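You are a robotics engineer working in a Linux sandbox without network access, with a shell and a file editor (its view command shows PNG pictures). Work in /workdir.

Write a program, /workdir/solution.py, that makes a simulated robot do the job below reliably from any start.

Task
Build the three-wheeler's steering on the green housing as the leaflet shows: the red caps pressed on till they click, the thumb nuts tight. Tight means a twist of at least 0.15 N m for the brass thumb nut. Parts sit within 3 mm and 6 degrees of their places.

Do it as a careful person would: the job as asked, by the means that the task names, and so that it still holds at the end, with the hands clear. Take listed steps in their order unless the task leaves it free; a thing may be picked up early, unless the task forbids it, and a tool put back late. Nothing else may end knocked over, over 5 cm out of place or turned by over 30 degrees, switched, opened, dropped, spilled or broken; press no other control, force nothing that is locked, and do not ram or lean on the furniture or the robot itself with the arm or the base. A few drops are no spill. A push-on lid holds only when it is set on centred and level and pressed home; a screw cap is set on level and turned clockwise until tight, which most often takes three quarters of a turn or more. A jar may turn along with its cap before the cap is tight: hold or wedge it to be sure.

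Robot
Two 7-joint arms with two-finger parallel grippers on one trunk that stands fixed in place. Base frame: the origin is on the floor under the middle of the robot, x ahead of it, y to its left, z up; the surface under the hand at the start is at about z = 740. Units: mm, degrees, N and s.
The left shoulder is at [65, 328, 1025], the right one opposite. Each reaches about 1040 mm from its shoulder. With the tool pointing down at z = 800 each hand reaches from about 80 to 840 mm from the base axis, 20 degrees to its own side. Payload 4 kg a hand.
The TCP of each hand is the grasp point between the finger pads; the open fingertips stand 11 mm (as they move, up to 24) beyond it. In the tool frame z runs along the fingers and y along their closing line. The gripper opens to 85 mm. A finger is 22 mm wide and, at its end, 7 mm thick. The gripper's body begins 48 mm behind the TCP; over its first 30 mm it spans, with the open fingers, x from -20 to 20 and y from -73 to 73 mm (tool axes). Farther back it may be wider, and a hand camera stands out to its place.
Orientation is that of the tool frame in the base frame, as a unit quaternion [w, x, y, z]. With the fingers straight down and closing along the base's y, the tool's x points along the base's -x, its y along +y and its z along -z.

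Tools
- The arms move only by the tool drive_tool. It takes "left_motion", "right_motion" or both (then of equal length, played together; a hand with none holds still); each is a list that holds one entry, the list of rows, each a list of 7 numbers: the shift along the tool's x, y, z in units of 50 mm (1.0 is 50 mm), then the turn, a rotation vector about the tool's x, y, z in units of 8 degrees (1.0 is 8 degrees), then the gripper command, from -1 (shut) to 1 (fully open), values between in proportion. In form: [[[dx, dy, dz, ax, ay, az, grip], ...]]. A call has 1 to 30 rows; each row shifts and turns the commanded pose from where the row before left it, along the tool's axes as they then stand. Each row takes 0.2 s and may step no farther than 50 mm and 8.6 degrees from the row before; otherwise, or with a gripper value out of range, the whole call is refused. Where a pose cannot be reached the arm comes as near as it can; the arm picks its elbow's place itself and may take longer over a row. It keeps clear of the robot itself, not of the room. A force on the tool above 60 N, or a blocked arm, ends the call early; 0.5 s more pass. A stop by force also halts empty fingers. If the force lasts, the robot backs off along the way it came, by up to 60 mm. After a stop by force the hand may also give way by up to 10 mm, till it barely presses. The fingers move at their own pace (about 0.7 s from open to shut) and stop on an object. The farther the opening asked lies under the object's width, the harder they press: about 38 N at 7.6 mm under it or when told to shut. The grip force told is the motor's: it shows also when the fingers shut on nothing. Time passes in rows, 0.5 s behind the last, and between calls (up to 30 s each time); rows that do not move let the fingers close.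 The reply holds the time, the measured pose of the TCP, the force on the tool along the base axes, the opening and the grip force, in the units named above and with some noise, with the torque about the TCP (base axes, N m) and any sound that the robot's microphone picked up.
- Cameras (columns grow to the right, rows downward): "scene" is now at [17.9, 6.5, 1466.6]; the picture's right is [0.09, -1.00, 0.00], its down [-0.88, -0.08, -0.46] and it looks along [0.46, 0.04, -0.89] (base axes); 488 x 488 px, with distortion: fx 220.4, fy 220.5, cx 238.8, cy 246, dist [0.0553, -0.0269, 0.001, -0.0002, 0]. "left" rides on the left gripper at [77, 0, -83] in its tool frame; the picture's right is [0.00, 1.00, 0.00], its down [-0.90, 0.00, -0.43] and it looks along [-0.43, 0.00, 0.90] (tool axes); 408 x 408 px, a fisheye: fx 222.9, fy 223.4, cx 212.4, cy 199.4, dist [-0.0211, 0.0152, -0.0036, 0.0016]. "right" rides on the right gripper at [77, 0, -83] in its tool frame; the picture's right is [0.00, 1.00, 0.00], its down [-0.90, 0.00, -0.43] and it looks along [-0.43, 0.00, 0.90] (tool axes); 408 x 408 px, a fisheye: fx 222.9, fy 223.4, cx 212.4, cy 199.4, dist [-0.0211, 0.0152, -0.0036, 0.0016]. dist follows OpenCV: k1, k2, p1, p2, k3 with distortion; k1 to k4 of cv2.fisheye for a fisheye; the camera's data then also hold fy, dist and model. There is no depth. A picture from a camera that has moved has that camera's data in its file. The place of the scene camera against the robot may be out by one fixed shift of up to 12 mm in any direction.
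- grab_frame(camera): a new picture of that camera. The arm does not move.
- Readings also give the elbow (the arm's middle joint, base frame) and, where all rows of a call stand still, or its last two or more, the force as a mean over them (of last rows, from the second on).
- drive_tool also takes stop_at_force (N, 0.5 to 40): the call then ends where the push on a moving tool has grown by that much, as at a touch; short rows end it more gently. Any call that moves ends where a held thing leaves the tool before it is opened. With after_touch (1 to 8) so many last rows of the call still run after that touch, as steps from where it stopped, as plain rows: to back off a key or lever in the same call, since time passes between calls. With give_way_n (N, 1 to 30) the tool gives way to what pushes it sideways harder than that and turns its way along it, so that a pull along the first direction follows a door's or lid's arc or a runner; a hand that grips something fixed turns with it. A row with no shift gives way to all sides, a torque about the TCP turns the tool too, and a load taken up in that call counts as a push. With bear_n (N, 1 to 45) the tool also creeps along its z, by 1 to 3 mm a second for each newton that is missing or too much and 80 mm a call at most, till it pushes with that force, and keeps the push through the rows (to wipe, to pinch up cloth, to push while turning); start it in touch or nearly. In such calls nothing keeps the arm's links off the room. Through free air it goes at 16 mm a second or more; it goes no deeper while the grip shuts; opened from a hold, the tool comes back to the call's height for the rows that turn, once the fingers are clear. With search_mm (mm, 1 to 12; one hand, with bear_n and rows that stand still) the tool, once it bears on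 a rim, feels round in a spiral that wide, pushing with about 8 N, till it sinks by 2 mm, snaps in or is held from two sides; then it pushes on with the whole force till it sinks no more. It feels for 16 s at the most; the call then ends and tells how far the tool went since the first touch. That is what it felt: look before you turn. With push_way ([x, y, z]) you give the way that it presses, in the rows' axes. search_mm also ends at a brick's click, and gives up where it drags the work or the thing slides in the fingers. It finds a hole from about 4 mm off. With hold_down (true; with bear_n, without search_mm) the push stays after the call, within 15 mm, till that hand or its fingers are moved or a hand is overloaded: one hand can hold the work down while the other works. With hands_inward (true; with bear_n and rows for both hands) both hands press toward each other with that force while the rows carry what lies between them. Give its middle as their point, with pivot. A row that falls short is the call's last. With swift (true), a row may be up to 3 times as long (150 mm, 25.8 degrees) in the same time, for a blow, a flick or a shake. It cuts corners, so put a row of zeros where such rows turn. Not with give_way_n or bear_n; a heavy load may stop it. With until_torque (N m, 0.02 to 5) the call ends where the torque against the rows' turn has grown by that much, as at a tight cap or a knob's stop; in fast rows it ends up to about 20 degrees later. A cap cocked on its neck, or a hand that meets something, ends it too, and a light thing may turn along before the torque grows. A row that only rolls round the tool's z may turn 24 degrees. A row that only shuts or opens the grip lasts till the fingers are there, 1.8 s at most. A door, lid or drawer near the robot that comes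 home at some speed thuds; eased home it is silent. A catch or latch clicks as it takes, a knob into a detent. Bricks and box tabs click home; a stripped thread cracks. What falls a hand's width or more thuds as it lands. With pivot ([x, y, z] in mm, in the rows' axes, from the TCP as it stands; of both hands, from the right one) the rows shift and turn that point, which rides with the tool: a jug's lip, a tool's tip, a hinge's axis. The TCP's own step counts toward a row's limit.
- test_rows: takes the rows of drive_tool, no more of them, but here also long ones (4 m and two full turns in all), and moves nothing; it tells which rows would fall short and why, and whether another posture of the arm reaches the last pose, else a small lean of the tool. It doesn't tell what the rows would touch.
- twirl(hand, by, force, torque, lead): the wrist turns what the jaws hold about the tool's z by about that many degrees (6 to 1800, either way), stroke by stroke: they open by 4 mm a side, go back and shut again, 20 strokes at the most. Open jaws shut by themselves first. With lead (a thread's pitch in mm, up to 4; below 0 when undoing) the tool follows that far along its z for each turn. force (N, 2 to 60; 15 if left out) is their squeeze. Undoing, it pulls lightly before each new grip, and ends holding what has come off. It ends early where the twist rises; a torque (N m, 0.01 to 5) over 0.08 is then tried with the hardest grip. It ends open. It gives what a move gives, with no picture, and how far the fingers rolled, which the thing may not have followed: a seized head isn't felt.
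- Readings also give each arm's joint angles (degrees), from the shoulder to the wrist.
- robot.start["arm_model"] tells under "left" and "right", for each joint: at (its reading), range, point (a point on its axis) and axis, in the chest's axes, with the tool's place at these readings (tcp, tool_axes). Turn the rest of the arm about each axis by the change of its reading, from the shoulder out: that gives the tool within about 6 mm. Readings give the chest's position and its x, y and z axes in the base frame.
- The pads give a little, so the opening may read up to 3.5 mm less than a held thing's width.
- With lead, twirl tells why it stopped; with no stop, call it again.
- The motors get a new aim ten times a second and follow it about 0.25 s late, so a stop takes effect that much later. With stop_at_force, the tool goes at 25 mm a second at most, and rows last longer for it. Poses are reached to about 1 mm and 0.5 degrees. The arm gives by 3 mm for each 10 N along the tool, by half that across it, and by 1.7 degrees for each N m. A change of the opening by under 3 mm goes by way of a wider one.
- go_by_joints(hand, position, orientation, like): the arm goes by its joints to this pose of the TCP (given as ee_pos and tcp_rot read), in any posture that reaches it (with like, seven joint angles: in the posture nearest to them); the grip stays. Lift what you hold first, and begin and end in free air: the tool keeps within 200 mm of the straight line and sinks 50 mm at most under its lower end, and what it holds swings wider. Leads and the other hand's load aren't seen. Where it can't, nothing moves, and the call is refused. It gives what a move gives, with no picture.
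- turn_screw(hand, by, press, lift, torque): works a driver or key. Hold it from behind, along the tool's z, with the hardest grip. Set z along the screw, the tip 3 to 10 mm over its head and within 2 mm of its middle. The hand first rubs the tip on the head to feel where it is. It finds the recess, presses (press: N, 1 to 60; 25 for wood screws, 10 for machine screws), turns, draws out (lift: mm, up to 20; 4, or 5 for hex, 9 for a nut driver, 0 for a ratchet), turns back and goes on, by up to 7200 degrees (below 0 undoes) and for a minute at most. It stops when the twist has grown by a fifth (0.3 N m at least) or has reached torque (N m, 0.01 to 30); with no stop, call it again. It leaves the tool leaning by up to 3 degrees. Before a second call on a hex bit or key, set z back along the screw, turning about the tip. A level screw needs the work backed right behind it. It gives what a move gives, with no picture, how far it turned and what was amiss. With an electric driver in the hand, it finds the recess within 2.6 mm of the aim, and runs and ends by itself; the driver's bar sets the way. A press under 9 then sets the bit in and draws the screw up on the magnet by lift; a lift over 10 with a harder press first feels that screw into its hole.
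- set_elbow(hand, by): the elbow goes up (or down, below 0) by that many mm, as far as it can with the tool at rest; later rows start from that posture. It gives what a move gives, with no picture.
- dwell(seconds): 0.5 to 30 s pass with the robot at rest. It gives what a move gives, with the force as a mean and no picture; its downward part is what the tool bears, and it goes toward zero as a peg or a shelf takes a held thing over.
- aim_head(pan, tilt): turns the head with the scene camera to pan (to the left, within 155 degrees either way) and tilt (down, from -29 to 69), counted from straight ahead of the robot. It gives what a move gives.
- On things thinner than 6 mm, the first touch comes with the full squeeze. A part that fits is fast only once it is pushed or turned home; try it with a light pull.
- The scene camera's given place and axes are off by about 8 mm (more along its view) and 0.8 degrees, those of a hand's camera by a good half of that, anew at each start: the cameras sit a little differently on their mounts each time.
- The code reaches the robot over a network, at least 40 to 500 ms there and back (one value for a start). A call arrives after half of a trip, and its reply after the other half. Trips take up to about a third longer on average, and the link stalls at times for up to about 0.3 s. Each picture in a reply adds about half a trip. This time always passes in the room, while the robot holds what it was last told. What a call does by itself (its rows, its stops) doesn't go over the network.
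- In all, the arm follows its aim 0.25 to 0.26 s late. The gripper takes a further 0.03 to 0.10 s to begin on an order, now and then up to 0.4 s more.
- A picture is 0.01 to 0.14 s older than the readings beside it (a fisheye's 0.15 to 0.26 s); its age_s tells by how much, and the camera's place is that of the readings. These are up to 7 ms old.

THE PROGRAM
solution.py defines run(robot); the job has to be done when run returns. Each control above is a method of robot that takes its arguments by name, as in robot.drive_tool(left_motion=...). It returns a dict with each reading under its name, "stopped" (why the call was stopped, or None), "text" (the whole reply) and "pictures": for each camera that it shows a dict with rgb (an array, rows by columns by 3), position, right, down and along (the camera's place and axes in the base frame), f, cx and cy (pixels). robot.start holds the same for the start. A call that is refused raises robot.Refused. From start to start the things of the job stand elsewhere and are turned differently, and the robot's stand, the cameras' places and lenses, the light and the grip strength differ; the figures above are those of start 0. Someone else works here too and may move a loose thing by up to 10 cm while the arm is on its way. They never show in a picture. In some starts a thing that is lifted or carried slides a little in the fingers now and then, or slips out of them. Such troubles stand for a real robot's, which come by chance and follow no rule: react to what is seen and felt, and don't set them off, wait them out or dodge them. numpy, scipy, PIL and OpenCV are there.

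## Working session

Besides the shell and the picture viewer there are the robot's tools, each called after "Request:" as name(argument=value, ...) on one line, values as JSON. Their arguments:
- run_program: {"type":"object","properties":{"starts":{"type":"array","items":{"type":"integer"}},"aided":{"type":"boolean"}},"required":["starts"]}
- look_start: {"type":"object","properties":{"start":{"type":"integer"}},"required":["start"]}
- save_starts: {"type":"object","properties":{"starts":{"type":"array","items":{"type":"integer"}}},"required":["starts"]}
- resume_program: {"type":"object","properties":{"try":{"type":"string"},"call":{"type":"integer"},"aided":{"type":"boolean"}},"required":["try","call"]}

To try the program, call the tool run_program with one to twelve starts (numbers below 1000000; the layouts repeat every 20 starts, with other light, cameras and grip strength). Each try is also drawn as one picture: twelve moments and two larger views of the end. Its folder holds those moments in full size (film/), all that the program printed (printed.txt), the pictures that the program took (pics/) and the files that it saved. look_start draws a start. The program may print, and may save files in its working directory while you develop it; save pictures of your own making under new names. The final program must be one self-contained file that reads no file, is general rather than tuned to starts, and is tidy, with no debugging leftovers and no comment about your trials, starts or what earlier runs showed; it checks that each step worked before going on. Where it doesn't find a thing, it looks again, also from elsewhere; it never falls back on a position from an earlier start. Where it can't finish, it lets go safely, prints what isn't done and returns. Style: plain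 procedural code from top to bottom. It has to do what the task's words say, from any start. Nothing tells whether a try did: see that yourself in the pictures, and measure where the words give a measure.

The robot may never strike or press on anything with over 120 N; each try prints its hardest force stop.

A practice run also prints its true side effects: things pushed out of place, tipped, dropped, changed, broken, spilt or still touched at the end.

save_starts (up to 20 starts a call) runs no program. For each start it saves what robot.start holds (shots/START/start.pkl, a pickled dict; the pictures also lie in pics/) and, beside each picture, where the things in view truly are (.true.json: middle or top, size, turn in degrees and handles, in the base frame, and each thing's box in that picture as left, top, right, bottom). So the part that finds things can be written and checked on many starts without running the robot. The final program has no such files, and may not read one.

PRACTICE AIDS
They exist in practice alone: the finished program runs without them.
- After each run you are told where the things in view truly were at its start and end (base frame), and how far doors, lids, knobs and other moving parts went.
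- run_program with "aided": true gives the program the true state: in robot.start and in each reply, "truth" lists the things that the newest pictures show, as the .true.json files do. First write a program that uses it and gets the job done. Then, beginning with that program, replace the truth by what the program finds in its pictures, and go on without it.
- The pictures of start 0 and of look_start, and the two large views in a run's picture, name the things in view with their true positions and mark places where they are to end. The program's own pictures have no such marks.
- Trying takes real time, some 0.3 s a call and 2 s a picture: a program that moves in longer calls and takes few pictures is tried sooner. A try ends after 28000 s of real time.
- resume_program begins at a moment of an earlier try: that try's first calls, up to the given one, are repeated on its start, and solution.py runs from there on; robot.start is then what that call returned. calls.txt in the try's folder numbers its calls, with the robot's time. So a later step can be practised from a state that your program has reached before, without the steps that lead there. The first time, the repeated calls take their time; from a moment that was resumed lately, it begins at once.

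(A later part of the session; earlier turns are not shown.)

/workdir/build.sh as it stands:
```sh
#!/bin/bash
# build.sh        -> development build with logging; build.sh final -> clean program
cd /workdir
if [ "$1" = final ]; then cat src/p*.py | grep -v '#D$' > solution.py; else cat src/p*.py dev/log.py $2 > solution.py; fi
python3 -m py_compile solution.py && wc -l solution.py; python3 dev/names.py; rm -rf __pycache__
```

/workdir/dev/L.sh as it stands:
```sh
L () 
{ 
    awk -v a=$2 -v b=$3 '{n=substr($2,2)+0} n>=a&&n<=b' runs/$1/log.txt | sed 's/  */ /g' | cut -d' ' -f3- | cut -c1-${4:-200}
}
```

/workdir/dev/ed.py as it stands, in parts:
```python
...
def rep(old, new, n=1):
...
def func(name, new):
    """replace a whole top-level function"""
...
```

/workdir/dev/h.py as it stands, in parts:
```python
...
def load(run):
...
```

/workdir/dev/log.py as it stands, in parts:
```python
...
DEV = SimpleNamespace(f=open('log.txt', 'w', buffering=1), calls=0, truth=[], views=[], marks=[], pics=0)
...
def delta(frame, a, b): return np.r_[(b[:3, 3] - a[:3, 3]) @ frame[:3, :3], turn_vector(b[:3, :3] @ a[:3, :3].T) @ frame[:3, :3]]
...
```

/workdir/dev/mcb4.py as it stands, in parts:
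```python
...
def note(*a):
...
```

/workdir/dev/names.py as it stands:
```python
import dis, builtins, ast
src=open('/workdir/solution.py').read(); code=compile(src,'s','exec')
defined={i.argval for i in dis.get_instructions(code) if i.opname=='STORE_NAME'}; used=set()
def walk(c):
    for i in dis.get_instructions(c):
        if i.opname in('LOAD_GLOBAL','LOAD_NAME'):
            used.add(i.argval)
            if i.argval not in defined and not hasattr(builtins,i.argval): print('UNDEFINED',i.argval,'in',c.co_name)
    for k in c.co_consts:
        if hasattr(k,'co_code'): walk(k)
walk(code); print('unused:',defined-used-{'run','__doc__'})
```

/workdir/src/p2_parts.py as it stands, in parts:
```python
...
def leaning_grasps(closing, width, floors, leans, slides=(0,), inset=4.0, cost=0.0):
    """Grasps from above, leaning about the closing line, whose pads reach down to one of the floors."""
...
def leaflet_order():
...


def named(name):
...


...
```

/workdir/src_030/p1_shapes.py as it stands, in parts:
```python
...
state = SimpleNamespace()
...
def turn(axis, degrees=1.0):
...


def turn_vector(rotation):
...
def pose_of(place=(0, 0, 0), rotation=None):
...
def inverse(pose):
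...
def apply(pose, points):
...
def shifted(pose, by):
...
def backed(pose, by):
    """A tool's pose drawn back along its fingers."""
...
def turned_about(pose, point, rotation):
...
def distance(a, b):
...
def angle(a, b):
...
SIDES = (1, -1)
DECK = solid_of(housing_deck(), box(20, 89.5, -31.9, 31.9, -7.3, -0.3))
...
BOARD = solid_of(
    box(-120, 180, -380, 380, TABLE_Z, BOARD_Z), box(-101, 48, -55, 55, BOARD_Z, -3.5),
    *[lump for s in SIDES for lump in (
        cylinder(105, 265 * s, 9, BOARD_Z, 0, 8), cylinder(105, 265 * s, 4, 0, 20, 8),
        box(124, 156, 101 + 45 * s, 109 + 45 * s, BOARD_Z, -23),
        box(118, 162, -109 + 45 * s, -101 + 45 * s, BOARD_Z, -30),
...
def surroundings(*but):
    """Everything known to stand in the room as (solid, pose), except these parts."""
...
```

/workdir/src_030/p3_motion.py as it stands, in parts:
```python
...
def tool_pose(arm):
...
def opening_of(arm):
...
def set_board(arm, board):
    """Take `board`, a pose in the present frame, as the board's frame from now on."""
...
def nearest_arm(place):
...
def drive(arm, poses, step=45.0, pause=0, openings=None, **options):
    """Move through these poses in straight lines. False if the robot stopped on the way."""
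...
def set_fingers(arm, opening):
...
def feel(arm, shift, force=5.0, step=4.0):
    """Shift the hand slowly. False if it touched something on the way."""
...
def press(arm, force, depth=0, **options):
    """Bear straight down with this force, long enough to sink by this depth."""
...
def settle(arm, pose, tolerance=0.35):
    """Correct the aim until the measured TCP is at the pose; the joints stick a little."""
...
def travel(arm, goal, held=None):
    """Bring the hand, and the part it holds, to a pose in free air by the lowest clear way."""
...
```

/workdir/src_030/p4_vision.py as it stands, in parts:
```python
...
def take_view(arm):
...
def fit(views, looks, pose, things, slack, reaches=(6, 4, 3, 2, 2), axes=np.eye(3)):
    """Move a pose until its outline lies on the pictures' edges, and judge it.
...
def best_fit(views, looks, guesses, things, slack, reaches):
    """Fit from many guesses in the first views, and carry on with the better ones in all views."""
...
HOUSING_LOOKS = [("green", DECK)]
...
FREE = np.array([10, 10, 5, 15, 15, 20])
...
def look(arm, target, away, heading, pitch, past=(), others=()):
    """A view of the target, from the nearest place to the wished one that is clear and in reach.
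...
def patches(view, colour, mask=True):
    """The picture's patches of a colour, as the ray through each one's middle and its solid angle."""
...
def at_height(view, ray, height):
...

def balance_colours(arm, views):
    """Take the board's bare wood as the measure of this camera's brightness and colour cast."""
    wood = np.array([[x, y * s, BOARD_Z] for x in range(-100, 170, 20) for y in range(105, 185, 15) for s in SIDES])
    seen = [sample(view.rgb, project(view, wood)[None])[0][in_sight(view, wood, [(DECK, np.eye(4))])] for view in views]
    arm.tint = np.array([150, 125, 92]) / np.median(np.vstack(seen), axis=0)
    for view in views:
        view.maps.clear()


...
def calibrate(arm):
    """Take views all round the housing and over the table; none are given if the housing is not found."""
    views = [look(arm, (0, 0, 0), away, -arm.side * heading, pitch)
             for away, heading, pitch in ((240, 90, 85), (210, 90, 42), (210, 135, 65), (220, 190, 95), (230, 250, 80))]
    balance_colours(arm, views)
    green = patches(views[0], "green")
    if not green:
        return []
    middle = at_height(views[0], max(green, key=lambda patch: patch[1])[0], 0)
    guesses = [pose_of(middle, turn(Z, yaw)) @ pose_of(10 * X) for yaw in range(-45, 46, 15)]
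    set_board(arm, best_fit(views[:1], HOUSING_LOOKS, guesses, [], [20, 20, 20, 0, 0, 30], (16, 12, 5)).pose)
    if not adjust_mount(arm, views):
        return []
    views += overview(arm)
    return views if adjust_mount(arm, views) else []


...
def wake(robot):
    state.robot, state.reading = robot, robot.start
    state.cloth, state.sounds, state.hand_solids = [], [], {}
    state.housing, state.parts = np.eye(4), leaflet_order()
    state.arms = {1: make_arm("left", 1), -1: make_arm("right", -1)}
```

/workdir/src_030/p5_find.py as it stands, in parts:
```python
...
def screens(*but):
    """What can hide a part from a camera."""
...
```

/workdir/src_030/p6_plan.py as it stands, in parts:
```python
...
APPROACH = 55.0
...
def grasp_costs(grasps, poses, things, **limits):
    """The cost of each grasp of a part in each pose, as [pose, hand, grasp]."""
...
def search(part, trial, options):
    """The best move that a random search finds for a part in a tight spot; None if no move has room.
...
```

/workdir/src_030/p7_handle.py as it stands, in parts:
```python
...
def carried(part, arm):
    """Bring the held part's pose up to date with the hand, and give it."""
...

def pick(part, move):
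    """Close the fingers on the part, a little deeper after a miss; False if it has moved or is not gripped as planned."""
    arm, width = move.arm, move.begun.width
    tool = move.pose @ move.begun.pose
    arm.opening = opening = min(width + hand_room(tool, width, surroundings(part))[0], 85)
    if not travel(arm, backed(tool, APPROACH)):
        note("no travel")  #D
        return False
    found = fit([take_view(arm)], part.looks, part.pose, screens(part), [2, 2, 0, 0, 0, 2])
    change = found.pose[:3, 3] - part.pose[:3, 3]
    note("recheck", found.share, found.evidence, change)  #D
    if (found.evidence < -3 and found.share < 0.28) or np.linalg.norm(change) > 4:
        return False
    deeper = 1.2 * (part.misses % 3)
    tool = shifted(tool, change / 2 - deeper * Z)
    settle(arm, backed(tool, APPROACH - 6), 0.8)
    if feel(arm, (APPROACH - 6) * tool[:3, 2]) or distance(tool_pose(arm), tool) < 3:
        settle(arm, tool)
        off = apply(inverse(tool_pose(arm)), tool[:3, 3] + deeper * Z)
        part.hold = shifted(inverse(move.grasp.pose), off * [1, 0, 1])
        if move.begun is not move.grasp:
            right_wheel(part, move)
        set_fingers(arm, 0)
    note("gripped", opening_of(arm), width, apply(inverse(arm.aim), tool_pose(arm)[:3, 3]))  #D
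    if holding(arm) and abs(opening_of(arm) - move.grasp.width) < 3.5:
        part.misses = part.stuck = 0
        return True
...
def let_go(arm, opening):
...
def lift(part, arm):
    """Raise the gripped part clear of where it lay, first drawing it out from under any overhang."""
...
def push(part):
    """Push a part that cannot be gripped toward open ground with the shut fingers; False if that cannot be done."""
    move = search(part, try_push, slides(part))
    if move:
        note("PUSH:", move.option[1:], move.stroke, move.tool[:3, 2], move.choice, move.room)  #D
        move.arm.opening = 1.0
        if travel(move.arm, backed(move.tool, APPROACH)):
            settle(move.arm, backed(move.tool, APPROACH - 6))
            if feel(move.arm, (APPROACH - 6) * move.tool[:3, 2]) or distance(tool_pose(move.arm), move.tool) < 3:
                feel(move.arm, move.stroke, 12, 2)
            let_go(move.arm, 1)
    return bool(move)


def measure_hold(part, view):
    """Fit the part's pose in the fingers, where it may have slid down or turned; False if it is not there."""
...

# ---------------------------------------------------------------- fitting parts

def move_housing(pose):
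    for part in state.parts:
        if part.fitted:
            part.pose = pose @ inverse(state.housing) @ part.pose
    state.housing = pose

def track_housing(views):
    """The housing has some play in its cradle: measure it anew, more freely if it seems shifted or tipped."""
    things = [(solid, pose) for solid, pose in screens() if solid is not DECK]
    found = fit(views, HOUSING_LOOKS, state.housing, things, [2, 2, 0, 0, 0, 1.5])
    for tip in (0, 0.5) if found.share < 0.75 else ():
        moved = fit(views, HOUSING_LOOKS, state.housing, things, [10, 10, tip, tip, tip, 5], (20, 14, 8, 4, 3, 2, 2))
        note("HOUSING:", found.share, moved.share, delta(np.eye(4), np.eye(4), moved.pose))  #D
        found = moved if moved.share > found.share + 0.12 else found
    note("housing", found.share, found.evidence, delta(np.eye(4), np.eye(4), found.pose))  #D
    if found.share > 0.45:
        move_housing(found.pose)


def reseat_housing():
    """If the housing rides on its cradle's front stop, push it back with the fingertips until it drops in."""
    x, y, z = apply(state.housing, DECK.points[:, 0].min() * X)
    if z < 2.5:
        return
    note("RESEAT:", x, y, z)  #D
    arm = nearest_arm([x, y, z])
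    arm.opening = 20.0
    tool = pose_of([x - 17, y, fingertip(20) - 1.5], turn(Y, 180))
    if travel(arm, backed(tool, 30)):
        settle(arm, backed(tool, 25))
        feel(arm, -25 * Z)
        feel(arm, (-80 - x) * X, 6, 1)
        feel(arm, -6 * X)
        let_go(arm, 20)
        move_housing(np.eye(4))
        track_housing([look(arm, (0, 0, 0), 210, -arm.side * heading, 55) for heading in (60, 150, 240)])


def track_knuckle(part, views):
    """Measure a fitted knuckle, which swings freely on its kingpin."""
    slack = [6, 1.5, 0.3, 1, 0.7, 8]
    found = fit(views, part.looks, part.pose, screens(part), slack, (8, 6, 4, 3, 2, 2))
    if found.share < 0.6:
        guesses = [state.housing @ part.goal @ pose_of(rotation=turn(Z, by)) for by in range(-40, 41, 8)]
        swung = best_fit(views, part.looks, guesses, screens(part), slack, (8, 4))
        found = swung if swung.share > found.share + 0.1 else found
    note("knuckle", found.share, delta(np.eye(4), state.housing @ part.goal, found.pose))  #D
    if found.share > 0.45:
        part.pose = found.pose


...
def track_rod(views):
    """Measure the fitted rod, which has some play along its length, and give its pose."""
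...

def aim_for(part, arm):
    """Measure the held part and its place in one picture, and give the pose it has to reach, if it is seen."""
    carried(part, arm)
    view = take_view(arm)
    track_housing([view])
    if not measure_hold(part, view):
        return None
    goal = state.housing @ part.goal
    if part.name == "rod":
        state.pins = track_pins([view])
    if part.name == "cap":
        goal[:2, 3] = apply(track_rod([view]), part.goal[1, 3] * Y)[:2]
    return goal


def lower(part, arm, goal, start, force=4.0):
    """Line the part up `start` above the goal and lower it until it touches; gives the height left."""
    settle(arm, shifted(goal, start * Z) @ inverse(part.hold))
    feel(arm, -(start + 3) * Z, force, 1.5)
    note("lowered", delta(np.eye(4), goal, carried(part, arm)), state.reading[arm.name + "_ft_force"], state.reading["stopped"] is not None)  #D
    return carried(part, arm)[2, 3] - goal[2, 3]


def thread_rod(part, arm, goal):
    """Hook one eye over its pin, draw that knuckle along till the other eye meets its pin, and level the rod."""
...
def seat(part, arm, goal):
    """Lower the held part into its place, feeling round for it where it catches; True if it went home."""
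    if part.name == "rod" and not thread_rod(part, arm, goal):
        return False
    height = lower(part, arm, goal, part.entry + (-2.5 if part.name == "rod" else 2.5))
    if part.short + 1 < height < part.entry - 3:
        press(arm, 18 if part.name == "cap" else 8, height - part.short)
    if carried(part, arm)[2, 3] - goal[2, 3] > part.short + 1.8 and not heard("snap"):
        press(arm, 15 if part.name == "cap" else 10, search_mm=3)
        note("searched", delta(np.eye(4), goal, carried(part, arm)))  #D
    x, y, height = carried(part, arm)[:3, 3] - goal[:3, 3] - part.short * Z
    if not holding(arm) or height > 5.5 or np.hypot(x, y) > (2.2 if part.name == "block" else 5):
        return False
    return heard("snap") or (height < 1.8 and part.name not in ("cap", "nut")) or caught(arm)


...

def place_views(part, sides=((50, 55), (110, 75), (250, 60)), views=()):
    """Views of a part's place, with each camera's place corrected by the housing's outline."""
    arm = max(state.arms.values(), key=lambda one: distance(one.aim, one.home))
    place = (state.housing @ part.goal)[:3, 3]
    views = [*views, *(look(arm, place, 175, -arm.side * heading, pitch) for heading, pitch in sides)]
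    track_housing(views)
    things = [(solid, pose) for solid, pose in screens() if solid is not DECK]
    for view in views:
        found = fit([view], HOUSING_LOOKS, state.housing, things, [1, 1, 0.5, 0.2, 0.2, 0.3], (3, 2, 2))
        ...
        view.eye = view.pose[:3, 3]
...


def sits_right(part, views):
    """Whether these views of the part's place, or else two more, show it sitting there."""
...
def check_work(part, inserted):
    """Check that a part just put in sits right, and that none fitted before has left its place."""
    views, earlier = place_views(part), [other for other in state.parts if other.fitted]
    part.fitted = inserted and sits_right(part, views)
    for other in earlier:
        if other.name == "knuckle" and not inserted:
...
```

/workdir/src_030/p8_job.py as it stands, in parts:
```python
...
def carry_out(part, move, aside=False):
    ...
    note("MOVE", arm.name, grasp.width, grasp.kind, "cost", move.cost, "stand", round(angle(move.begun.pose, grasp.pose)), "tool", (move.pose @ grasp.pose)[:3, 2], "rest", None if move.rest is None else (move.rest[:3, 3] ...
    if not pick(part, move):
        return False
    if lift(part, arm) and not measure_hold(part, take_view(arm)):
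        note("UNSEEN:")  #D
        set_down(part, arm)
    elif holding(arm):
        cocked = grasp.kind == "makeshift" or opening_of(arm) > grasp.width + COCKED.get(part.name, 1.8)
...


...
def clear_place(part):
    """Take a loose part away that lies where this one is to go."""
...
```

```bash
cd /workdir && cat > /tmp/c.py <<'EOF'
import glob,re,numpy as np
n=0
for f in sorted(sum([glob.glob(f'/workdir/runs/{g}/log.txt') for g in ('021*','022*','023*','027*','030*')],[])):
    L=[re.sub(' +',' ',l.strip()).split(' ',1)[1] for l in open(f)]
    cur=None
    for i,l in enumerate(L):
        if '=====' in l: cur=l.split()[2]
        if ' hold ' in l and ' housing ' in L[i-1]:
            n+=1
            a,b=[np.array(x.split(),float) for x in re.findall(r'\[([^\]]*)\]',l)]
            s1=float(l.split()[2]); s2=float(l.split('slid')[1].split()[0])
            if (np.linalg.norm(a[:3])>3 or np.linalg.norm(a[3:])>6) or (s2>s1+0.05 and (np.linalg.norm(b[:3])>3 or np.linalg.norm(b[3:])>6)):
                nxt=[x.split(' ',1)[1][:45] for x in L[i+1:i+8] if re.search('lowered|searched|sits|LOST',x)]
                if '148' not in f: print(f.split('/')[-2],cur,l[:125],'|',nxt[:1])
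print(n)
EOF
python3 /tmp/c.py
```

```text
022_start43 block #181 hold 0.62 6.69 [-0. -0. -0.1 -0. -1.2 0.1] slid 0.84 12.83 [-0.1 -0.2 -0.6 0. -6.5 0.1] | ['lowered [ 0.4 -0.6 6.1 -0.2 -0.3 -0. ] [0.9, ']
022_start43 cap #505 hold 0.07 -4.64 [ 0. 0. -0. -0. -0. 0.] slid 0.16 -2.12 [-0. 0.2 3.4 0. -0. -0. ] | ['lowered [-1.2 1. 2. 0.1 -0.3 0. ] [-0.4, -0.2']
022_start47 knuckle #326 hold 0.81 95.83 [ 3. 0.3 4.9 -0.8 2.3 0.2] slid 0.85 104.07 [ 3.6 -0.1 5.2 -0.4 4.2 0.7] | ['lowered [-1. 0.3 0.2 0. 0.2 -0. ] [0.4, -0.1,']
022_start57 rod #427 hold 0.75 76.42 [ 0.5 0.9 -0.2 1.3 7. 1.1] slid 0.75 75.88 [ 0.4 0.9 -0.2 1.3 6.9 1.2] | ['lowered [-0. 0.6 -2.6 0.2 -0.1 -0.2] [0.3, 0.']
022_start60 knuckle #361 hold 0.86 102.45 [ 3.8 -0.4 3.1 0.6 1.7 0.1] slid 0.87 104.59 [ 3.9 -0.3 3.4 0.5 2.4 -0.1] | ['lowered [ 0.6 -0.3 0.3 0. -0.1 0. ] [-1.6, -0']
023_start101 knuckle #280 hold 0.86 114.13 [1.5 0.1 6. 0. 1.9 0.1] slid 0.88 118.52 [ 1.2 0.2 6.5 -0.1 1.5 -0.1] | ['lowered [ 0.3 -0.4 -0. 0.1 -0.2 -0.1] [-0.8, ']
023_start102 knuckle #346 hold 0.82 85.49 [ 2.2 -0.1 4.5 0.4 1.9 0.4] slid 0.84 90.56 [2. 0.2 5.2 0.1 3.5 0.2] | ['lowered [ 1. -0.4 -0.1 -0.2 -0.2 -0. ] [-0.3,']
023_start102 rod #629 hold 0.15 -63.18 [ 3. 0.2 -2.6 0.5 -5.2 -0.7] slid 0.38 -4.84 [ 4.2 0.1 4.1 2.2 -8. 0.8] | ['lowered [-0.2 -0. -3.4 0.1 0.2 -0.2] [-0.4, 0']
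023_start104 block #173 hold 0.55 6.23 [-0.1 0.1 0. -0. -0.2 -0. ] slid 0.65 10.87 [-0.2 0. -0.9 0. -7.1 0.1] | ['lowered [ 0.8 0.7 1.2 0.2 -0.4 0.1] [-0.1, -0']
023_start117 block #151 hold 0.65 7.47 [ 0.1 0. -0.1 -0. -1.1 0.1] slid 0.82 12.06 [ 0. -0. -0.5 -0. -6.4 0.2] | ['lowered [ 0.5 0.5 1.8 -0.3 -0.1 -0.2] [-0.9, ']
023_start117 knuckle #308 hold 0.84 91.37 [-1.6 0.1 4.6 0.1 -1. -0.9] slid 0.86 96.51 [-2. -0.1 5.1 0.4 -0.9 -0.7] | ['lowered [-0. 0.3 -0.1 0.2 -0.4 -0.2] [-0.4, -']
027_start134 reflector #71 hold 0.86 16.85 [ 1.1 0.1 0.3 -0. -0.3 0. ] slid 0.94 17.83 [-0.9 -0. 3.9 -0.1 1.6 0.1] | ['lowered [-0.4 0.1 0.3 -0. -0.2 -0.1] [0.6, 0.']
027_start136 rod #572 hold 0.62 48.39 [ 0.5 0.6 2. 0.1 21.8 -0.1] slid 0.77 82.69 [-0.6 0.6 4.5 0.4 -2.7 -0.2] | ['lowered [-0.5 -0.2 -2.6 0.4 0. -0.1] [0.3, 0.']
030_start132 plate #575 hold 0.91 148.70 [-0.3 -0. 3.8 -0.8 0.2 0.2] slid 0.93 162.54 [-0.3 -0. 4.4 0.5 0.3 0.2] | ['lowered [-0.8 0.2 0.7 -0.2 -0.2 0.1] [0.6, -0']
030_start145 knuckle #259 hold 0.87 107.20 [ 0.7 0.2 5.8 -0.3 3.2 0.1] slid 0.88 110.30 [ 0.3 0.4 6.4 -0.4 2.5 -0.1] | ['lowered [-0.1 -0.8 18.3 -0.1 -0.3 -0.2] [0.4,']
627
```

```bash
cd /workdir && cat dev/ed.py && sed -n 1,94p src/p1_shapes.py && sed -n 1,94p src/p4_vision.py
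```

```text
import glob
def rep(old, new, n=1):
    hits=[f for f in sorted(glob.glob('/workdir/src/p*.py'))+['/workdir/dev/log.py'] if old in open(f).read()]
    assert len(hits)==1, (hits, old[:70])
    s=open(hits[0]).read(); assert s.count(old)==n, (s.count(old), old[:70])
    open(hits[0],'w').write(s.replace(old,new))
def func(name, new):
    """replace a whole top-level function"""
    hits=[f for f in sorted(glob.glob('/workdir/src/p*.py')) if f'\ndef {name}(' in open(f).read()]
    assert len(hits)==1, (hits, name)
    s=open(hits[0]).read(); i=s.index(f'\ndef {name}(')+1; j=s.find('\n\n\n',i); j=len(s) if j<0 else j
    open(hits[0],'w').write(s[:i]+new.strip('\n')+(s[j:] or '\n') if new.strip() else s[:i]+s[j+3:])
"""Build the three-wheeler's steering on the green housing, step by step as the leaflet shows.

Every part is found by fitting its outline to the hand cameras' pictures, picked with a grasp
that is checked for reach and clearance, measured again in the fingers and lowered by touch.

Poses are 4 x 4 matrices in the board's frame: the origin lies on top of the housing midway
between its kingpins, x points away from the robot, y to its left, z up. Units: mm, degrees, N.
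"""
from itertools import product
from types import SimpleNamespace

import cv2
import numpy as np
from scipy.ndimage import gaussian_filter1d, map_coordinates
from scipy.spatial.transform import Rotation

X, Y, Z = np.eye(3)
state = SimpleNamespace()


# ---------------------------------------------------------------- poses

def unit(v):
    v = np.asarray(v, float)
    return v / np.sqrt((v * v).sum(-1, keepdims=True) + 1e-24)


def turn(axis, degrees=1.0):
    return cv2.Rodrigues(np.radians(degrees) * np.asarray(axis, float))[0]


def turn_vector(rotation):
    return np.degrees(Rotation.from_matrix(rotation).as_rotvec())


def pose_of(place=(0, 0, 0), rotation=None):
    pose = np.eye(4)
    pose[:3, 3] = place
    if rotation is not None:
        pose[:3, :3] = rotation
    return pose


def inverse(pose):
    return pose_of(-pose[:3, 3] @ pose[:3, :3], pose[:3, :3].T)


def apply(pose, points):
    return np.asarray(points, float) @ pose[:3, :3].T + pose[:3, 3]


def shifted(pose, by):
    return pose_of(pose[:3, 3] + by, pose[:3, :3])


def backed(pose, by):
    """A tool's pose drawn back along its fingers."""
    return shifted(pose, -by * pose[:3, 2])


def turned_about(pose, point, rotation):
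    return pose_of(point + rotation @ (pose[:3, 3] - point), rotation @ pose[:3, :3])


def distance(a, b):
    return np.linalg.norm(a[:3, 3] - b[:3, 3])


def angle(a, b):
    return np.degrees(np.arccos(np.clip((np.sum(a[:3, :3] * b[:3, :3]) - 1) / 2, -1, 1)))


def up_turn(direction):
    """The shortest rotation that makes this direction point up."""
    direction = unit(direction)
    axis = np.cross(direction, Z) if abs(direction[2]) < 0.999999 else X
    return turn(unit(axis), np.degrees(np.arccos(np.clip(direction[2], -1, 1))))


# ---------------------------------------------------------------- solids
# A solid is a union of convex lumps, each given by its corner points.

BEARINGS = unit(np.unique(np.round(
    [turn(axis, a) @ np.roll(axis, 1) for axis in (X, Y, Z) for a in np.arange(0, 360, 22.5)]
    + [unit([x, y, z]) for x in (-1, 1) for y in (-1, 1) for z in (-1, 1)], 6) + 0.0, axis=0))


def box(x0, x1, y0, y1, z0, z1):
    return np.array([[x, y, z] for x in (x0, x1) for y in (y0, y1) for z in (z0, z1)], float)


def bevelled(x, y, z):
    return np.vstack([box(-1, 1, -1, 1, -1, 1) * ([x, y, z] - 0.7 * (1 - axis)) for axis in (X, Y, Z)])

# ---------------------------------------------------------------- pictures

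def ramp(value, low, high):
    return np.clip((value - low) / (high - low), 0, 1)


HUES = {"green": (105, 35, 0.25), "pink": (335, 17, 0.3), "blue": (220, 22, 0.3), "teal": (185, 22, 0.3),
        "yellow": (47, 10, 0.61), "orange": (25, 10, 0.6), "brass": (42, 11, 0.58), "red": (3, 12, 0.4)}


def colour_map(view, colour, glints=True):
    """For each pixel, from 0 to 1, how well it has this colour, or may be a glint on such a thing."""
    if colour not in view.maps:
        smooth = cv2.GaussianBlur(view.rgb, (0, 0), 0.6) * view.arm.tint.astype(np.float32) / 255
        hue, vivid, bright = cv2.split(cv2.cvtColor(smooth, cv2.COLOR_RGB2HSV))
        if colour == "black":
            shares = [ramp(bright, 0.3, 0.2) * ramp(vivid + 0.15 * (np.abs(hue - 105) < 40), 0.55, 0.4),
                      ramp(bright, 0.52, 0.42) * ramp(vivid, 0.26, 0.16)]
        elif colour == "silver":
            shares = [ramp(bright, 0.12, 0.2) * ramp(vivid + 0.25 * bright, 0.47, 0.39),
                      0.55 * ramp(bright, 0.44, 0.34) * ramp(vivid, 0.6, 0.5) * (np.abs(hue - 30) < 25)]
        else:
            middle, spread, least = HUES[colour]
            off = np.abs((hue - middle + 180) % 360 - 180)
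            tinged = ramp(off, spread + 3, spread - 3) * ramp(vivid, least - 0.06, least + 0.06)
            shares = [tinged * ramp(bright, 0.2, 0.36), tinged * ramp(bright, 0.1, 0.18)]
            if colour in ("orange", "brass"):
                shares += [ramp(bright, 0.83, 0.91) * ramp(vivid, 0.14, 0.24) * (off < 35), ramp(view.rgb[..., 1], 240, 252)]
            if colour in ("orange", "brass", "yellow"):
                shares.append(ramp(np.abs(hue - 68), 20, 16) * ramp(vivid, least - 0.26, least - 0.16))
            if colour == "orange":
                shares.append(ramp(np.abs(hue - 42), 14, 10) * ramp(vivid, 0.7, 0.8) * ramp(bright, 0.62, 0.52))
            if colour in ("orange", "red"):
                shares.append(ramp(off, spread + 3, spread) * ramp((hue + 90) % 360, 119, 116)
                              * ramp(vivid, 0.2, 0.28) * ramp(bright, 0.35, 0.5))
        view.maps[colour] = shares[0].astype(np.float32), np.max(shares, axis=0).astype(np.float32)
    return view.maps[colour][glints]


def place_camera(view):
    """Work out where the camera was, from the hand's readings and the camera's mount."""
    back = inverse(view.arm.board)
    view.tool = back @ view.raw_tool
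    view.pose = back @ pose_of(view.raw_tool[:3, 3] + view.axes @ view.arm.lens, view.axes @ view.arm.lens_turn)
    view.eye = view.pose[:3, 3]


def take_view(arm):
    picture = state.robot.grab_frame(camera=arm.name)["pictures"][arm.name]
    axes = Rotation.from_matrix(np.array([picture[k] for k in ("right", "down", "along")]).T).as_matrix()
    view = SimpleNamespace(arm=arm, rgb=np.asarray(picture["rgb"], np.float32), maps={}, axes=axes,
                           raw_tool=arm.board @ tool_pose(arm), opening=opening_of(arm),
                           focal=np.array([picture["f"], picture["fy"]]),
                           centre=np.array([picture["cx"], picture["cy"]]), dist=np.array(picture["dist"]))
    if arm.lens is None:
        arm.lens = (np.array(picture["position"]) - view.raw_tool[:3, 3]) @ axes
    place_camera(view)
    return view


def bulge(view, off_axis):
    k1, k2, k3, k4 = view.dist
    square = off_axis ** 2
    return 1 + square * (k1 + square * (k2 + square * (k3 + square * k4)))


def project(view, points):
    local = (points - view.eye) @ view.pose[:3, :3]
    radius = np.hypot(local[..., 0], local[..., 1]) + 1e-9
    off_axis = np.minimum(np.arctan2(radius, local[..., 2]), 1.4)
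    return view.centre + view.focal * local[..., :2] * (off_axis * bulge(view, off_axis) / radius)[..., None]


def rays(view, pixels):
    flat = (pixels - view.centre) / view.focal
    radius = off_axis = np.linalg.norm(flat, axis=-1, keepdims=True) + 1e-9
    for _ in range(4):
        off_axis = radius / bulge(view, off_axis)
    return np.concatenate([flat / radius * np.sin(off_axis), np.cos(off_axis)], -1) @ view.pose[:3, :3].T


def sample(image, pixels, how=cv2.INTER_LINEAR):
    return cv2.remap(image, pixels.astype(np.float32), None, how)


def in_sight(view, points, things):
    """Which points the picture shows, clear of its rim, of the hand and of these things."""
    half = view.rgb.shape[0] / 2
    seen = np.linalg.norm(project(view, points) - half, axis=1) < half - 4
    things = things + [(solid, view.tool) for solid in hand_solids(view.opening)[:2]]
    seen[seen] = ~hidden(view.eye, points[seen], things)
    return seen
```

```bash
cd /workdir && cat runs/0{22,23,27,30}_*/log.txt | grep -E "#[0-9]+ knuckle " | awk '{s=$4; b=int(s*10); h[b]++; y=$NF; gsub(/\]/,"",y); if(y=="") y=$(NF-1); y=y<0?-y:y; if (y+0>m) m=y+0} END{for(i=0;i<=10;i++) printf "%s:%s ", i/10, h[i]; print "max swing", m}'
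python3 - <<'EOF'
exec(open('dev/ed.py').read())
rep('''    green = patches(views[0], "green")
    if not green:
        return []
    middle = at_height(views[0], max(green, key=lambda patch: patch[1])[0], 0)
    guesses = [pose_of(middle, turn(Z, yaw)) @ pose_of(10 * X) for yaw in range(-45, 46, 15)]
    set_board(arm, best_fit(views[:1], HOUSING_LOOKS, guesses, [], [20, 20, 20, 0, 0, 30], (16, 12, 5)).pose)
''','''    set_board(arm, guess_housing(views[:1], [20, 20, 20, 0, 0, 30]))
''')
rep('''def balance_colours(''','''def guess_housing(views, slack):
    """The housing's pose that fits best round the first view's largest green patch."""
    ray, _ = max(patches(views[0], "green"), key=lambda patch: patch[1], default=(-Z, 0))
    guesses = [pose_of(at_height(views[0], ray, 0), turn(Z, yaw)) @ pose_of(10 * X) for yaw in range(-90, 91, 15)]
    return best_fit(views, HOUSING_LOOKS, guesses, [], slack, (16, 12, 5)).pose


def balance_colours(''')
rep("    state.housing, state.parts = np.eye(4), leaflet_order()\n","    state.housing, state.housing_seen, state.parts = np.eye(4), True, leaflet_order()\n")
func('track_housing','''
def track_housing(views):
    """Measure the housing, which has play in its cradle, more freely if it seems tipped; False if it is not seen."""
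    things = [(solid, pose) for solid, pose in screens() if solid is not DECK]
    found = fit(views, HOUSING_LOOKS, state.housing, things, [2, 2, 0, 0, 0, 1.5])
    for tip in (0, 1) if found.share < 0.75 else ():
        moved = best_fit(views, HOUSING_LOOKS, [state.housing], things, [10, 10, tip, tip, tip, 5], (20, 14, 8, 4))
        note("HOUSING:", found.share, moved.share, delta(np.eye(4), np.eye(4), moved.pose))  #D
        found = moved if moved.share > found.share + 0.1 else found
    note("housing", found.share, found.evidence, delta(np.eye(4), np.eye(4), found.pose))  #D
    state.housing_seen = found.share > 0.45
    if state.housing_seen:
        move_housing(found.pose)
    return state.housing_seen


def find_housing():
    """Look from three sides for the housing, in its cradle or else beside it."""
    arm = nearest_arm(np.zeros(3))
    views = [look(arm, (0, 0, 0), 240, -arm.side * heading, pitch) for heading, pitch in ((150, 85), (60, 55), (240, 55))]
    move_housing(np.eye(4))
    if not track_housing(views):
        move_housing(guess_housing(views, FREE))
        track_housing(views)


def out_of_cradle():
    return np.abs(apply(state.housing, DECK.points) - DECK.points)[:, 2].max() > 2.5
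''')
func('reseat_housing','''
def reseat_housing():
    """Take the housing by its tail and set it back into its cradle."""
    grasps = leaning_grasps(Y, 64, (-11,), (0, 15, 30), (66, 74))
    things = [(solid, pose) for solid, pose in surroundings() if solid is not DECK]
    costs = grasp_costs(grasps, [state.housing], things)[0] + grasp_costs(grasps, [np.eye(4)], [(BOARD, np.eye(4))])[0]
    a, g = np.unravel_index(costs.argmin(), costs.shape)
    arm, tool = state.arms[SIDES[a]], state.housing @ grasps[g].pose
    arm.opening = 80.0
    note("RESEAT:", costs.min(), arm.name, grasps[g].pose[:3, 3], delta(np.eye(4), np.eye(4), state.housing))  #D
    if np.isfinite(costs.min()) and travel(arm, backed(tool, APPROACH)):
        if reach_in(arm, tool):
            set_fingers(arm, 0)
            feel(arm, 10 * Z, 15)
            settle(arm, shifted(grasps[g].pose, 10 * Z))
            note("lifted", delta(np.eye(4), grasps[g].pose, tool_pose(arm)), state.reading[arm.name + "_ft_force"], opening_of(arm)); take_view(arm)  #D
            feel(arm, -10 * Z, 8, 2)
        let_go(arm, 80)
        find_housing()
''')
rep('''    settle(arm, backed(tool, APPROACH - 6), 0.8)
    if feel(arm, (APPROACH - 6) * tool[:3, 2]) or distance(tool_pose(arm), tool) < 3:
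        settle(arm, tool)
''','''    if reach_in(arm, tool):
''')
rep('''            settle(move.arm, backed(move.tool, APPROACH - 6))
            if feel(move.arm, (APPROACH - 6) * move.tool[:3, 2]) or distance(tool_pose(move.arm), move.tool) < 3:
''','''            if reach_in(move.arm, move.tool):
''')
rep('''def pick(part, move):''','''def reach_in(arm, tool):
    """Feel along the fingers' line to this pose; False if something is in the way."""
    settle(arm, backed(tool, APPROACH - 6), 0.8)
    arrived = feel(arm, (APPROACH - 6) * tool[:3, 2]) or distance(tool_pose(arm), tool) < 3
    if arrived:
        settle(arm, tool)
    return arrived


def pick(part, move):''')
rep('''    """Measure a fitted knuckle, which swings freely on its kingpin."""''','''    """Measure a fitted knuckle, which swings freely on its kingpin; swung far, it no longer counts as fitted."""''')
rep("for by in range(-40, 41, 8)]","for by in range(-56, 57, 8)]")
rep('''    if found.share > 0.45:
        part.pose = found.pose


def track_pins''','''    if found.share > 0.45:
        part.pose, part.fitted = found.pose, angle(found.pose, state.housing @ part.goal) < 20


def track_pins''')
func('aim_for','''
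def aim_for(part, arm):
    """Measure the held part and its place in one picture, and give the pose it has to reach; None if it can't go there.

    A part that has slid in the fingers is raised, brought back over its place and measured again.
    """
    for _ in range(3):
        expected, view = carried(part, arm), take_view(arm)
        if not (track_housing([view]) and measure_hold(part, view)):
            return None
        if distance(part.pose, expected) < 4:
            break
        note("SLID:", delta(np.eye(4), expected, part.pose))  #D
        feel(arm, max(expected[2, 3] - part.pose[2, 3], 0) * Z)
        settle(arm, shifted(arm.aim, expected[:3, 3] - carried(part, arm)[:3, 3]), 1)
    goal = state.housing @ part.goal
    if part.name == "rod":
        state.pins = track_pins([view])
        if not all(other.fitted for other in named("knuckle")):
            return None
    if part.name == "cap":
        goal[:2, 3] = apply(track_rod([view]), part.goal[1, 3] * Y)[:2]
    return goal
''')
rep('''np.hypot(x, y) > (2.2 if part.name == "block" else 5):''','''np.hypot(x, y) > ASTRAY.get(part.name, 5):''')
rep('''# ---------------------------------------------------------------- fitting parts

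''','''# ---------------------------------------------------------------- fitting parts

ASTRAY = {"block": 2.2, "knuckle": 10}


''')
rep('''def place_views(''','''def on_kingpin(part):
    x, y, z = apply(inverse(state.housing @ part.goal), part.pose[:3, 3])
    return part.name == "knuckle" and np.hypot(x, y) < 5 and z < part.entry - 8 and part.pose[2, 2] > 0.95


def swing_home(part, arm):
    """Turn a gripped knuckle on its kingpin into its place and press it down: pulled up, it would jam."""
    goal = state.housing @ part.goal
    by = turn_vector(goal[:3, :3] @ part.pose[:3, :3].T) @ goal[:3, 2]
    note("SWING:", by, delta(np.eye(4), goal, part.pose))  #D
    drive(arm, [turned_about(arm.aim, goal[:3, 3], turn(goal[:3, 2], step)) for step in np.linspace(0, by, 20)], stop_at_force=6)
    press(arm, 8, max(part.pose[2, 3] - goal[2, 3], 0))
    note("swung", delta(np.eye(4), goal, carried(part, arm)), state.reading[arm.name + "_ft_force"])  #D
    carried(part, arm)
    let_go(arm, opening_of(arm) + 9)


def place_views(''')
rep('''    if not pick(part, move):
        return False
    if lift(''','''    if not pick(part, move):
        return False
    if on_kingpin(part) and not aside:
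        swing_home(part, arm)
        return True
    if lift(''')
rep('''    views, earlier = place_views(part), [other for other in state.parts if other.fitted]
    part.fitted = inserted and sits_right(part, views)
    for other in earlier:''','''    views, earlier = place_views(part), [other for other in state.parts if other.fitted and other.name != "bush"]
    part.fitted = inserted and sits_right(part, views)
    for other in earlier if state.housing_seen else ():''')
rep('''    reseat_housing()
    clear_place(part)
''','''    if out_of_cradle() or not state.housing_seen:
        find_housing()
    if out_of_cradle() and state.housing_seen:
        reseat_housing()
    if not state.housing_seen:
        return False
    clear_place(part)
''')
EOF
cat > dev/t_resume2.py <<'EOF'

def take_stock():
    d = pickle.load(open(RESUME, 'rb'))
    now = state.robot.start['time']
    call = min((l.split() for l in open(RESUME.replace('data.pkl', 'calls.txt'))), key=lambda w: abs(float(w[1]) - now))[0]
    v = [v for v in d['views'] if v['call'] <= int(call) + 1][-1]
    state.arms, state.cloth, state.housing = d['arms'], d['cloth'], v['housing']; DEV.calls = int(call)
    for k, (p, pose) in enumerate(zip(state.parts, v['poses'])): p.pose, p.fitted = pose, k < FITTED
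    for arm in state.arms.values(): arm.aim, arm.opening = tool_pose(arm), opening_of(arm)
    state.housing_seen = False
    return True
def make_arm(*a): return None
RESUME = '/workdir/runs/030_start148/data.pkl'; FITTED = 7
_attempt = attempt
def attempt(part):
    if part.name == 'cap': return False
    return _attempt(part)
EOF
./build.sh dev dev/t_resume2.py; sed -n '344,348p;480,484p' runs/030_start148/calls.txt
```

```text
0: 0.1: 0.2: 0.3: 0.4:3 0.5:22 0.6:23 0.7:2 0.8: 0.9: 1: max swing 3.4
2262 solution.py
unused: {'os', 'copy'}
344 614.1 s drive_tool
345 614.2 s grab_frame
346 619.9 s drive_tool
347 619.9 s grab_frame
348 626.6 s drive_tool
480 961.3 s drive_tool
481 961.3 s grab_frame
482 967.5 s drive_tool
483 967.5 s grab_frame
484 970.7 s drive_tool
```

Request:
resume_program(try="030_start148", call=347)

```text
start 148: the program ran to its end; ended at 989 s after 194 calls; force stops 0; side effects: none; picture: runs/031_start148/film.png
truly, at the start (base frame, mm): white nylon bush middle [516.0, 281.0, 762.0], turned -90.0 degrees; pink wheel knuckle middle [646.0, 303.0, 782.0], turned -11.0 degrees; yellow return block middle [724.0, 446.0, 760.0], turned 115.0 degrees; white nylon bush middle [516.0, -109.0, 762.0], turned -90.0 degrees; pink wheel knuckle middle [768.0, -277.0, 776.0], turned 39.0 degrees; yellow return block middle [653.0, -28.0, 760.0], turned -16.0 degrees; silver track rod middle [727.0, 211.0, 770.0], turned 66.0 degrees; blue clamp plate middle [726.0, -19.0, 766.0], turned -90.0 degrees; orange reflector middle [497.0, 8.0, 766.0], turned -170.0 degrees; red push-on cap middle [516.0, 341.0, 766.0], turned 90.0 degrees; brass thumb nut middle [516.0, 401.0, 766.0], turned 90.0 degrees; red push-on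 cap middle [516.0, -169.0, 766.0], turned 90.0 degrees; brass thumb nut middle [516.0, -229.0, 766.0], turned 90.0 degrees; green steering housing middle [587.0, 86.0, 811.0], turned -90.0 degrees; steering board middle [616.0, 86.0, 776.0], turned -90.0 degrees
truly, at the end (base frame, mm): pink wheel knuckle middle [582.0, 178.0, 807.0], turned -91.0 degrees; yellow return block middle [536.0, 103.0, 800.0], turned 90.0 degrees; pink wheel knuckle middle [582.0, -7.0, 807.0], turned -90.0 degrees; yellow return block middle [536.0, 67.0, 800.0], turned 90.0 degrees; silver track rod middle [536.0, 86.0, 812.0], turned 90.0 degrees; blue clamp plate middle [726.0, -19.0, 766.0], turned -90.0 degrees; orange reflector middle [508.0, 85.0, 806.0], turned -90.0 degrees; red push-on cap middle [516.0, 341.0, 766.0], turned 90.0 degrees; brass thumb nut middle [516.0, 401.0, 766.0], turned 90.0 degrees; red push-on cap middle [516.0, -169.0, 766.0], turned 90.0 degrees; brass thumb nut middle [517.0, -229.0, 766.0], turned 90.0 degrees; green steering housing middle [587.0, 85.0, 811.0], turned -90.0 degrees; red towel middle [425.0, -659.0, 759.0], its own corners [[329.0, -710.0, 758.0], [354.0, -578.0, 743.0], [364.0, -581.0, 758.0], [449.0, -730.0, 781.0]], 29% lying open; steering board middle [616.0, 86.0, 776.0], turned -90.0 degrees
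Not fitted: cap, cap, plate, nut, nut
```

```bash
cd /workdir && source dev/L.sh; L 031_start148 0 999 150 | grep -v -E "^#[0-9]+ (examined|elbow|hold|pin|recheck)"; sed -i 's/FITTED = 7/FITTED = 5/' dev/t_resume2.py; ./build.sh dev dev/t_resume2.py
```

```text
#346 checkpoint 7
#346 ===== rod 0.00
#353 HOUSING: 0.59 0.59 [-3.1 -2.9 0. 0. 0. 3. ]
#353 HOUSING: 0.59 0.72 [-2.5 -2.8 1.9 0.1 2.7 3.2]
#353 housing 0.72 218.51 [-2.5 -2.8 1.9 0.1 2.7 3.2]
#353 RESEAT: 8.90 left [66. 0. 7.] [-2.5 -2.8 1.9 0.1 2.7 3.2]
#366 lifted [-4.4 -2.6 17.7 0.1 0.5 0.3] [-1.2, -0.2, -5.3] 63.90
#378 HOUSING: 0.36 0.35 [-4.1 -4.1 0. 0. 0. 0.3]
#378 HOUSING: 0.36 0.70 [-4.7 -3.6 6.3 -0.1 -0.2 0.5]
#378 housing 0.70 216.34 [-4.7 -3.6 6.3 -0.1 -0.2 0.5]
#386 ? rod [141.1 123.7 -21.6] tilt 12 [ 0. -0.2 1. ]
#386 MOVE left 28 plain cost 0.08 stand 0 tool [ 0.1 0.2 -1. ] rest None
#393 gripped 27.80 28 [-1.2 0.2 0.3]
#397 housing 0.84 109.60 [-5.1 -3.2 6.3 -0.1 -0.2 0.3]
#397 knuckle 0.63 [ 0.2 -0.5 -0.7 -0.2 -1. -42.8]
#397 knuckle 0.48 [ 0.7 -0. -0.8 -0.6 -0.2 2.7]
#401 set down [-214.5 1.1 -36.9] 0.05
#420 housing 0.82 305.10 [-4.7 -3.3 6.3 -0.1 -0.2 0.4]
#420 knuckle 0.59 [-0.1 -0.4 -0.3 0.4 -0.5 2.3]
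#420 ? rod [-217.1 2.6 -34. ] tilt 3 [-0.1 -0. 1. ]
#420 checkpoint 5
#420 ===== knuckle 68.00
#426 HOUSING: 0.38 0.38 [-4.3 -2.8 0. 0. 0. 0.2]
#426 HOUSING: 0.38 0.77 [-4.8 -3.6 6.2 -0.1 -0.3 0.5]
#426 housing 0.77 253.68 [-4.8 -3.6 6.2 -0.1 -0.3 0.5]
#426 RESEAT: 10.43 left [74. 0. 7.] [-4.8 -3.6 6.2 -0.1 -0.3 0.5]
#442 lifted [ 0.1 0.1 10.6 0. 0.3 -0. ] [2.4, -0.3, -2.0] 64.00
#452 housing 0.80 261.80 [-0.2 -0.4 0. 0. 0. 0.1]
#468 ? knuckle [13.9 88.4 15.7] tilt 1 [ 0. -0. 1.]
#468 MOVE left 24 deep cost 0.00 stand 0 tool [-0. -0. -1.] rest None
#476 gripped 23.80 24 [ 0.8 -0.4 -0.5]
#476 SWING: 42.05 [ 0.1 -0.1 0.2 -1.2 0.2 -42.1]
#478 swung [-0.4 -0.3 -0.1 -1.6 -0.7 0. ] [0.8, 4.1, 8.2]
#488 housing 0.78 258.82 [-0.1 -0.5 0. 0. 0. 0.1]
#488 sits 0.66 206.04 [-0.4 -0.4 -0.7 -1.6 0.4 0.2]
#488 ? knuckle [-4.1 92. 14.6] tilt 2 [-0. -0. 1.]
#488 ===== rod 0.00
#494 ? rod [-217.1 2.8 -33.9] tilt 3 [-0.1 -0. 1. ]
#494 MOVE left 28 plain cost 0.01 stand 0 tool [-0. -0. -1.] rest None
#506 gripped 28.20 28 [-0.7 0.7 -0.2]
#508 REPLAN False (0.12 True)
#510 HOUSING: 0.74 0.74 [-1.3 -0.4 0. 0. 0. -0.4]
#510 HOUSING: 0.74 0.63 [-1.3 -0. 1.6 0.2 1.6 -0.6]
#510 housing 0.74 76.26 [-1.2 -0.4 0. 0. 0. -0.3]
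#510 knuckle 0.55 [-1.1 -0.6 -1.6 -0.5 -0.1 -0.3]
#510 knuckle 0.39 [ 0.8 0.6 -0.1 0.7 -0.7 3.5]
#516 lowered [ 1.6 -1.1 -2.3 -0.3 -0.3 -0. ] [-0.9, -0.8, 0.4] False
#522 levelled [-0.7 0.8 13.1 0.4 -0.1 0.9] [0.0, 0.0, -0.8] [0.0, 0.02, 0.0] False
#528 lowered [ 0.8 -0.8 -0.7 0.3 0. 0.1] [-2.7, -0.4, 2.3] False
#538 housing 0.85 292.25 [-0.5 -0.7 0. 0. 0. 0.1]
#538 sits 0.76 186.36 [-0. 0.8 1.1 -0.4 -1.4 -0.3]
#538 ? rod [-50.6 0. 21.7] tilt 1 [ 0. -0. 1.]
#538 checkpoint 8
#540 END cpu 19.59
2262 solution.py
unused: {'os', 'copy'}
```

Request:
resume_program(try="030_start148", call=483)

```text
start 148: the program ran to its end; ended at 1388 s after 213 calls; force stops 0; side effects: none; picture: runs/032_start148/film.png
truly, at the start (base frame, mm): white nylon bush middle [516.0, 281.0, 762.0], turned -90.0 degrees; pink wheel knuckle middle [646.0, 303.0, 782.0], turned -11.0 degrees; yellow return block middle [724.0, 446.0, 760.0], turned 115.0 degrees; white nylon bush middle [516.0, -109.0, 762.0], turned -90.0 degrees; pink wheel knuckle middle [768.0, -277.0, 776.0], turned 39.0 degrees; yellow return block middle [653.0, -28.0, 760.0], turned -16.0 degrees; silver track rod middle [727.0, 211.0, 770.0], turned 66.0 degrees; blue clamp plate middle [726.0, -19.0, 766.0], turned -90.0 degrees; orange reflector middle [497.0, 8.0, 766.0], turned -170.0 degrees; red push-on cap middle [516.0, 341.0, 766.0], turned 90.0 degrees; brass thumb nut middle [516.0, 401.0, 766.0], turned 90.0 degrees; red push-on cap middle [516.0, -169.0, 766.0], turned 90.0 degrees; brass thumb nut middle [516.0, -229.0, 766.0], turned 90.0 degrees; green steering housing middle [587.0, 86.0, 811.0], turned -90.0 degrees; steering board middle [616.0, 86.0, 776.0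], turned -90.0 degrees
truly, at the end (base frame, mm): pink wheel knuckle middle [582.0, 178.0, 807.0], turned -90.0 degrees; yellow return block middle [536.0, 104.0, 800.0], turned 90.0 degrees; pink wheel knuckle middle [583.0, -7.0, 807.0], turned -89.0 degrees; yellow return block middle [535.0, 67.0, 800.0], turned 90.0 degrees; silver track rod middle [536.0, 85.0, 812.0], turned 90.0 degrees; blue clamp plate middle [729.0, -51.0, 766.0], turned -70.0 degrees; orange reflector middle [508.0, 85.0, 806.0], turned -90.0 degrees; red push-on cap middle [516.0, 341.0, 766.0], turned 90.0 degrees; brass thumb nut middle [516.0, 401.0, 766.0], turned 90.0 degrees; red push-on cap middle [517.0, -169.0, 766.0], turned 90.0 degrees; brass thumb nut middle [517.0, -229.0, 766.0], turned 90.0 degrees; green steering housing middle [587.0, 85.0, 811.0], turned -90.0 degrees; red towel middle [425.0, -659.0, 759.0], its own corners [[329.0, -710.0, 758.0], [354.0, -578.0, 743.0], [364.0, -581.0, 758.0], [449.0, -730.0, 781.0]], 29% lying open; steering board middle [616.0, 86.0, 776.0], turned -90.0 degrees
Not fitted: cap, cap, plate, nut, nut
```

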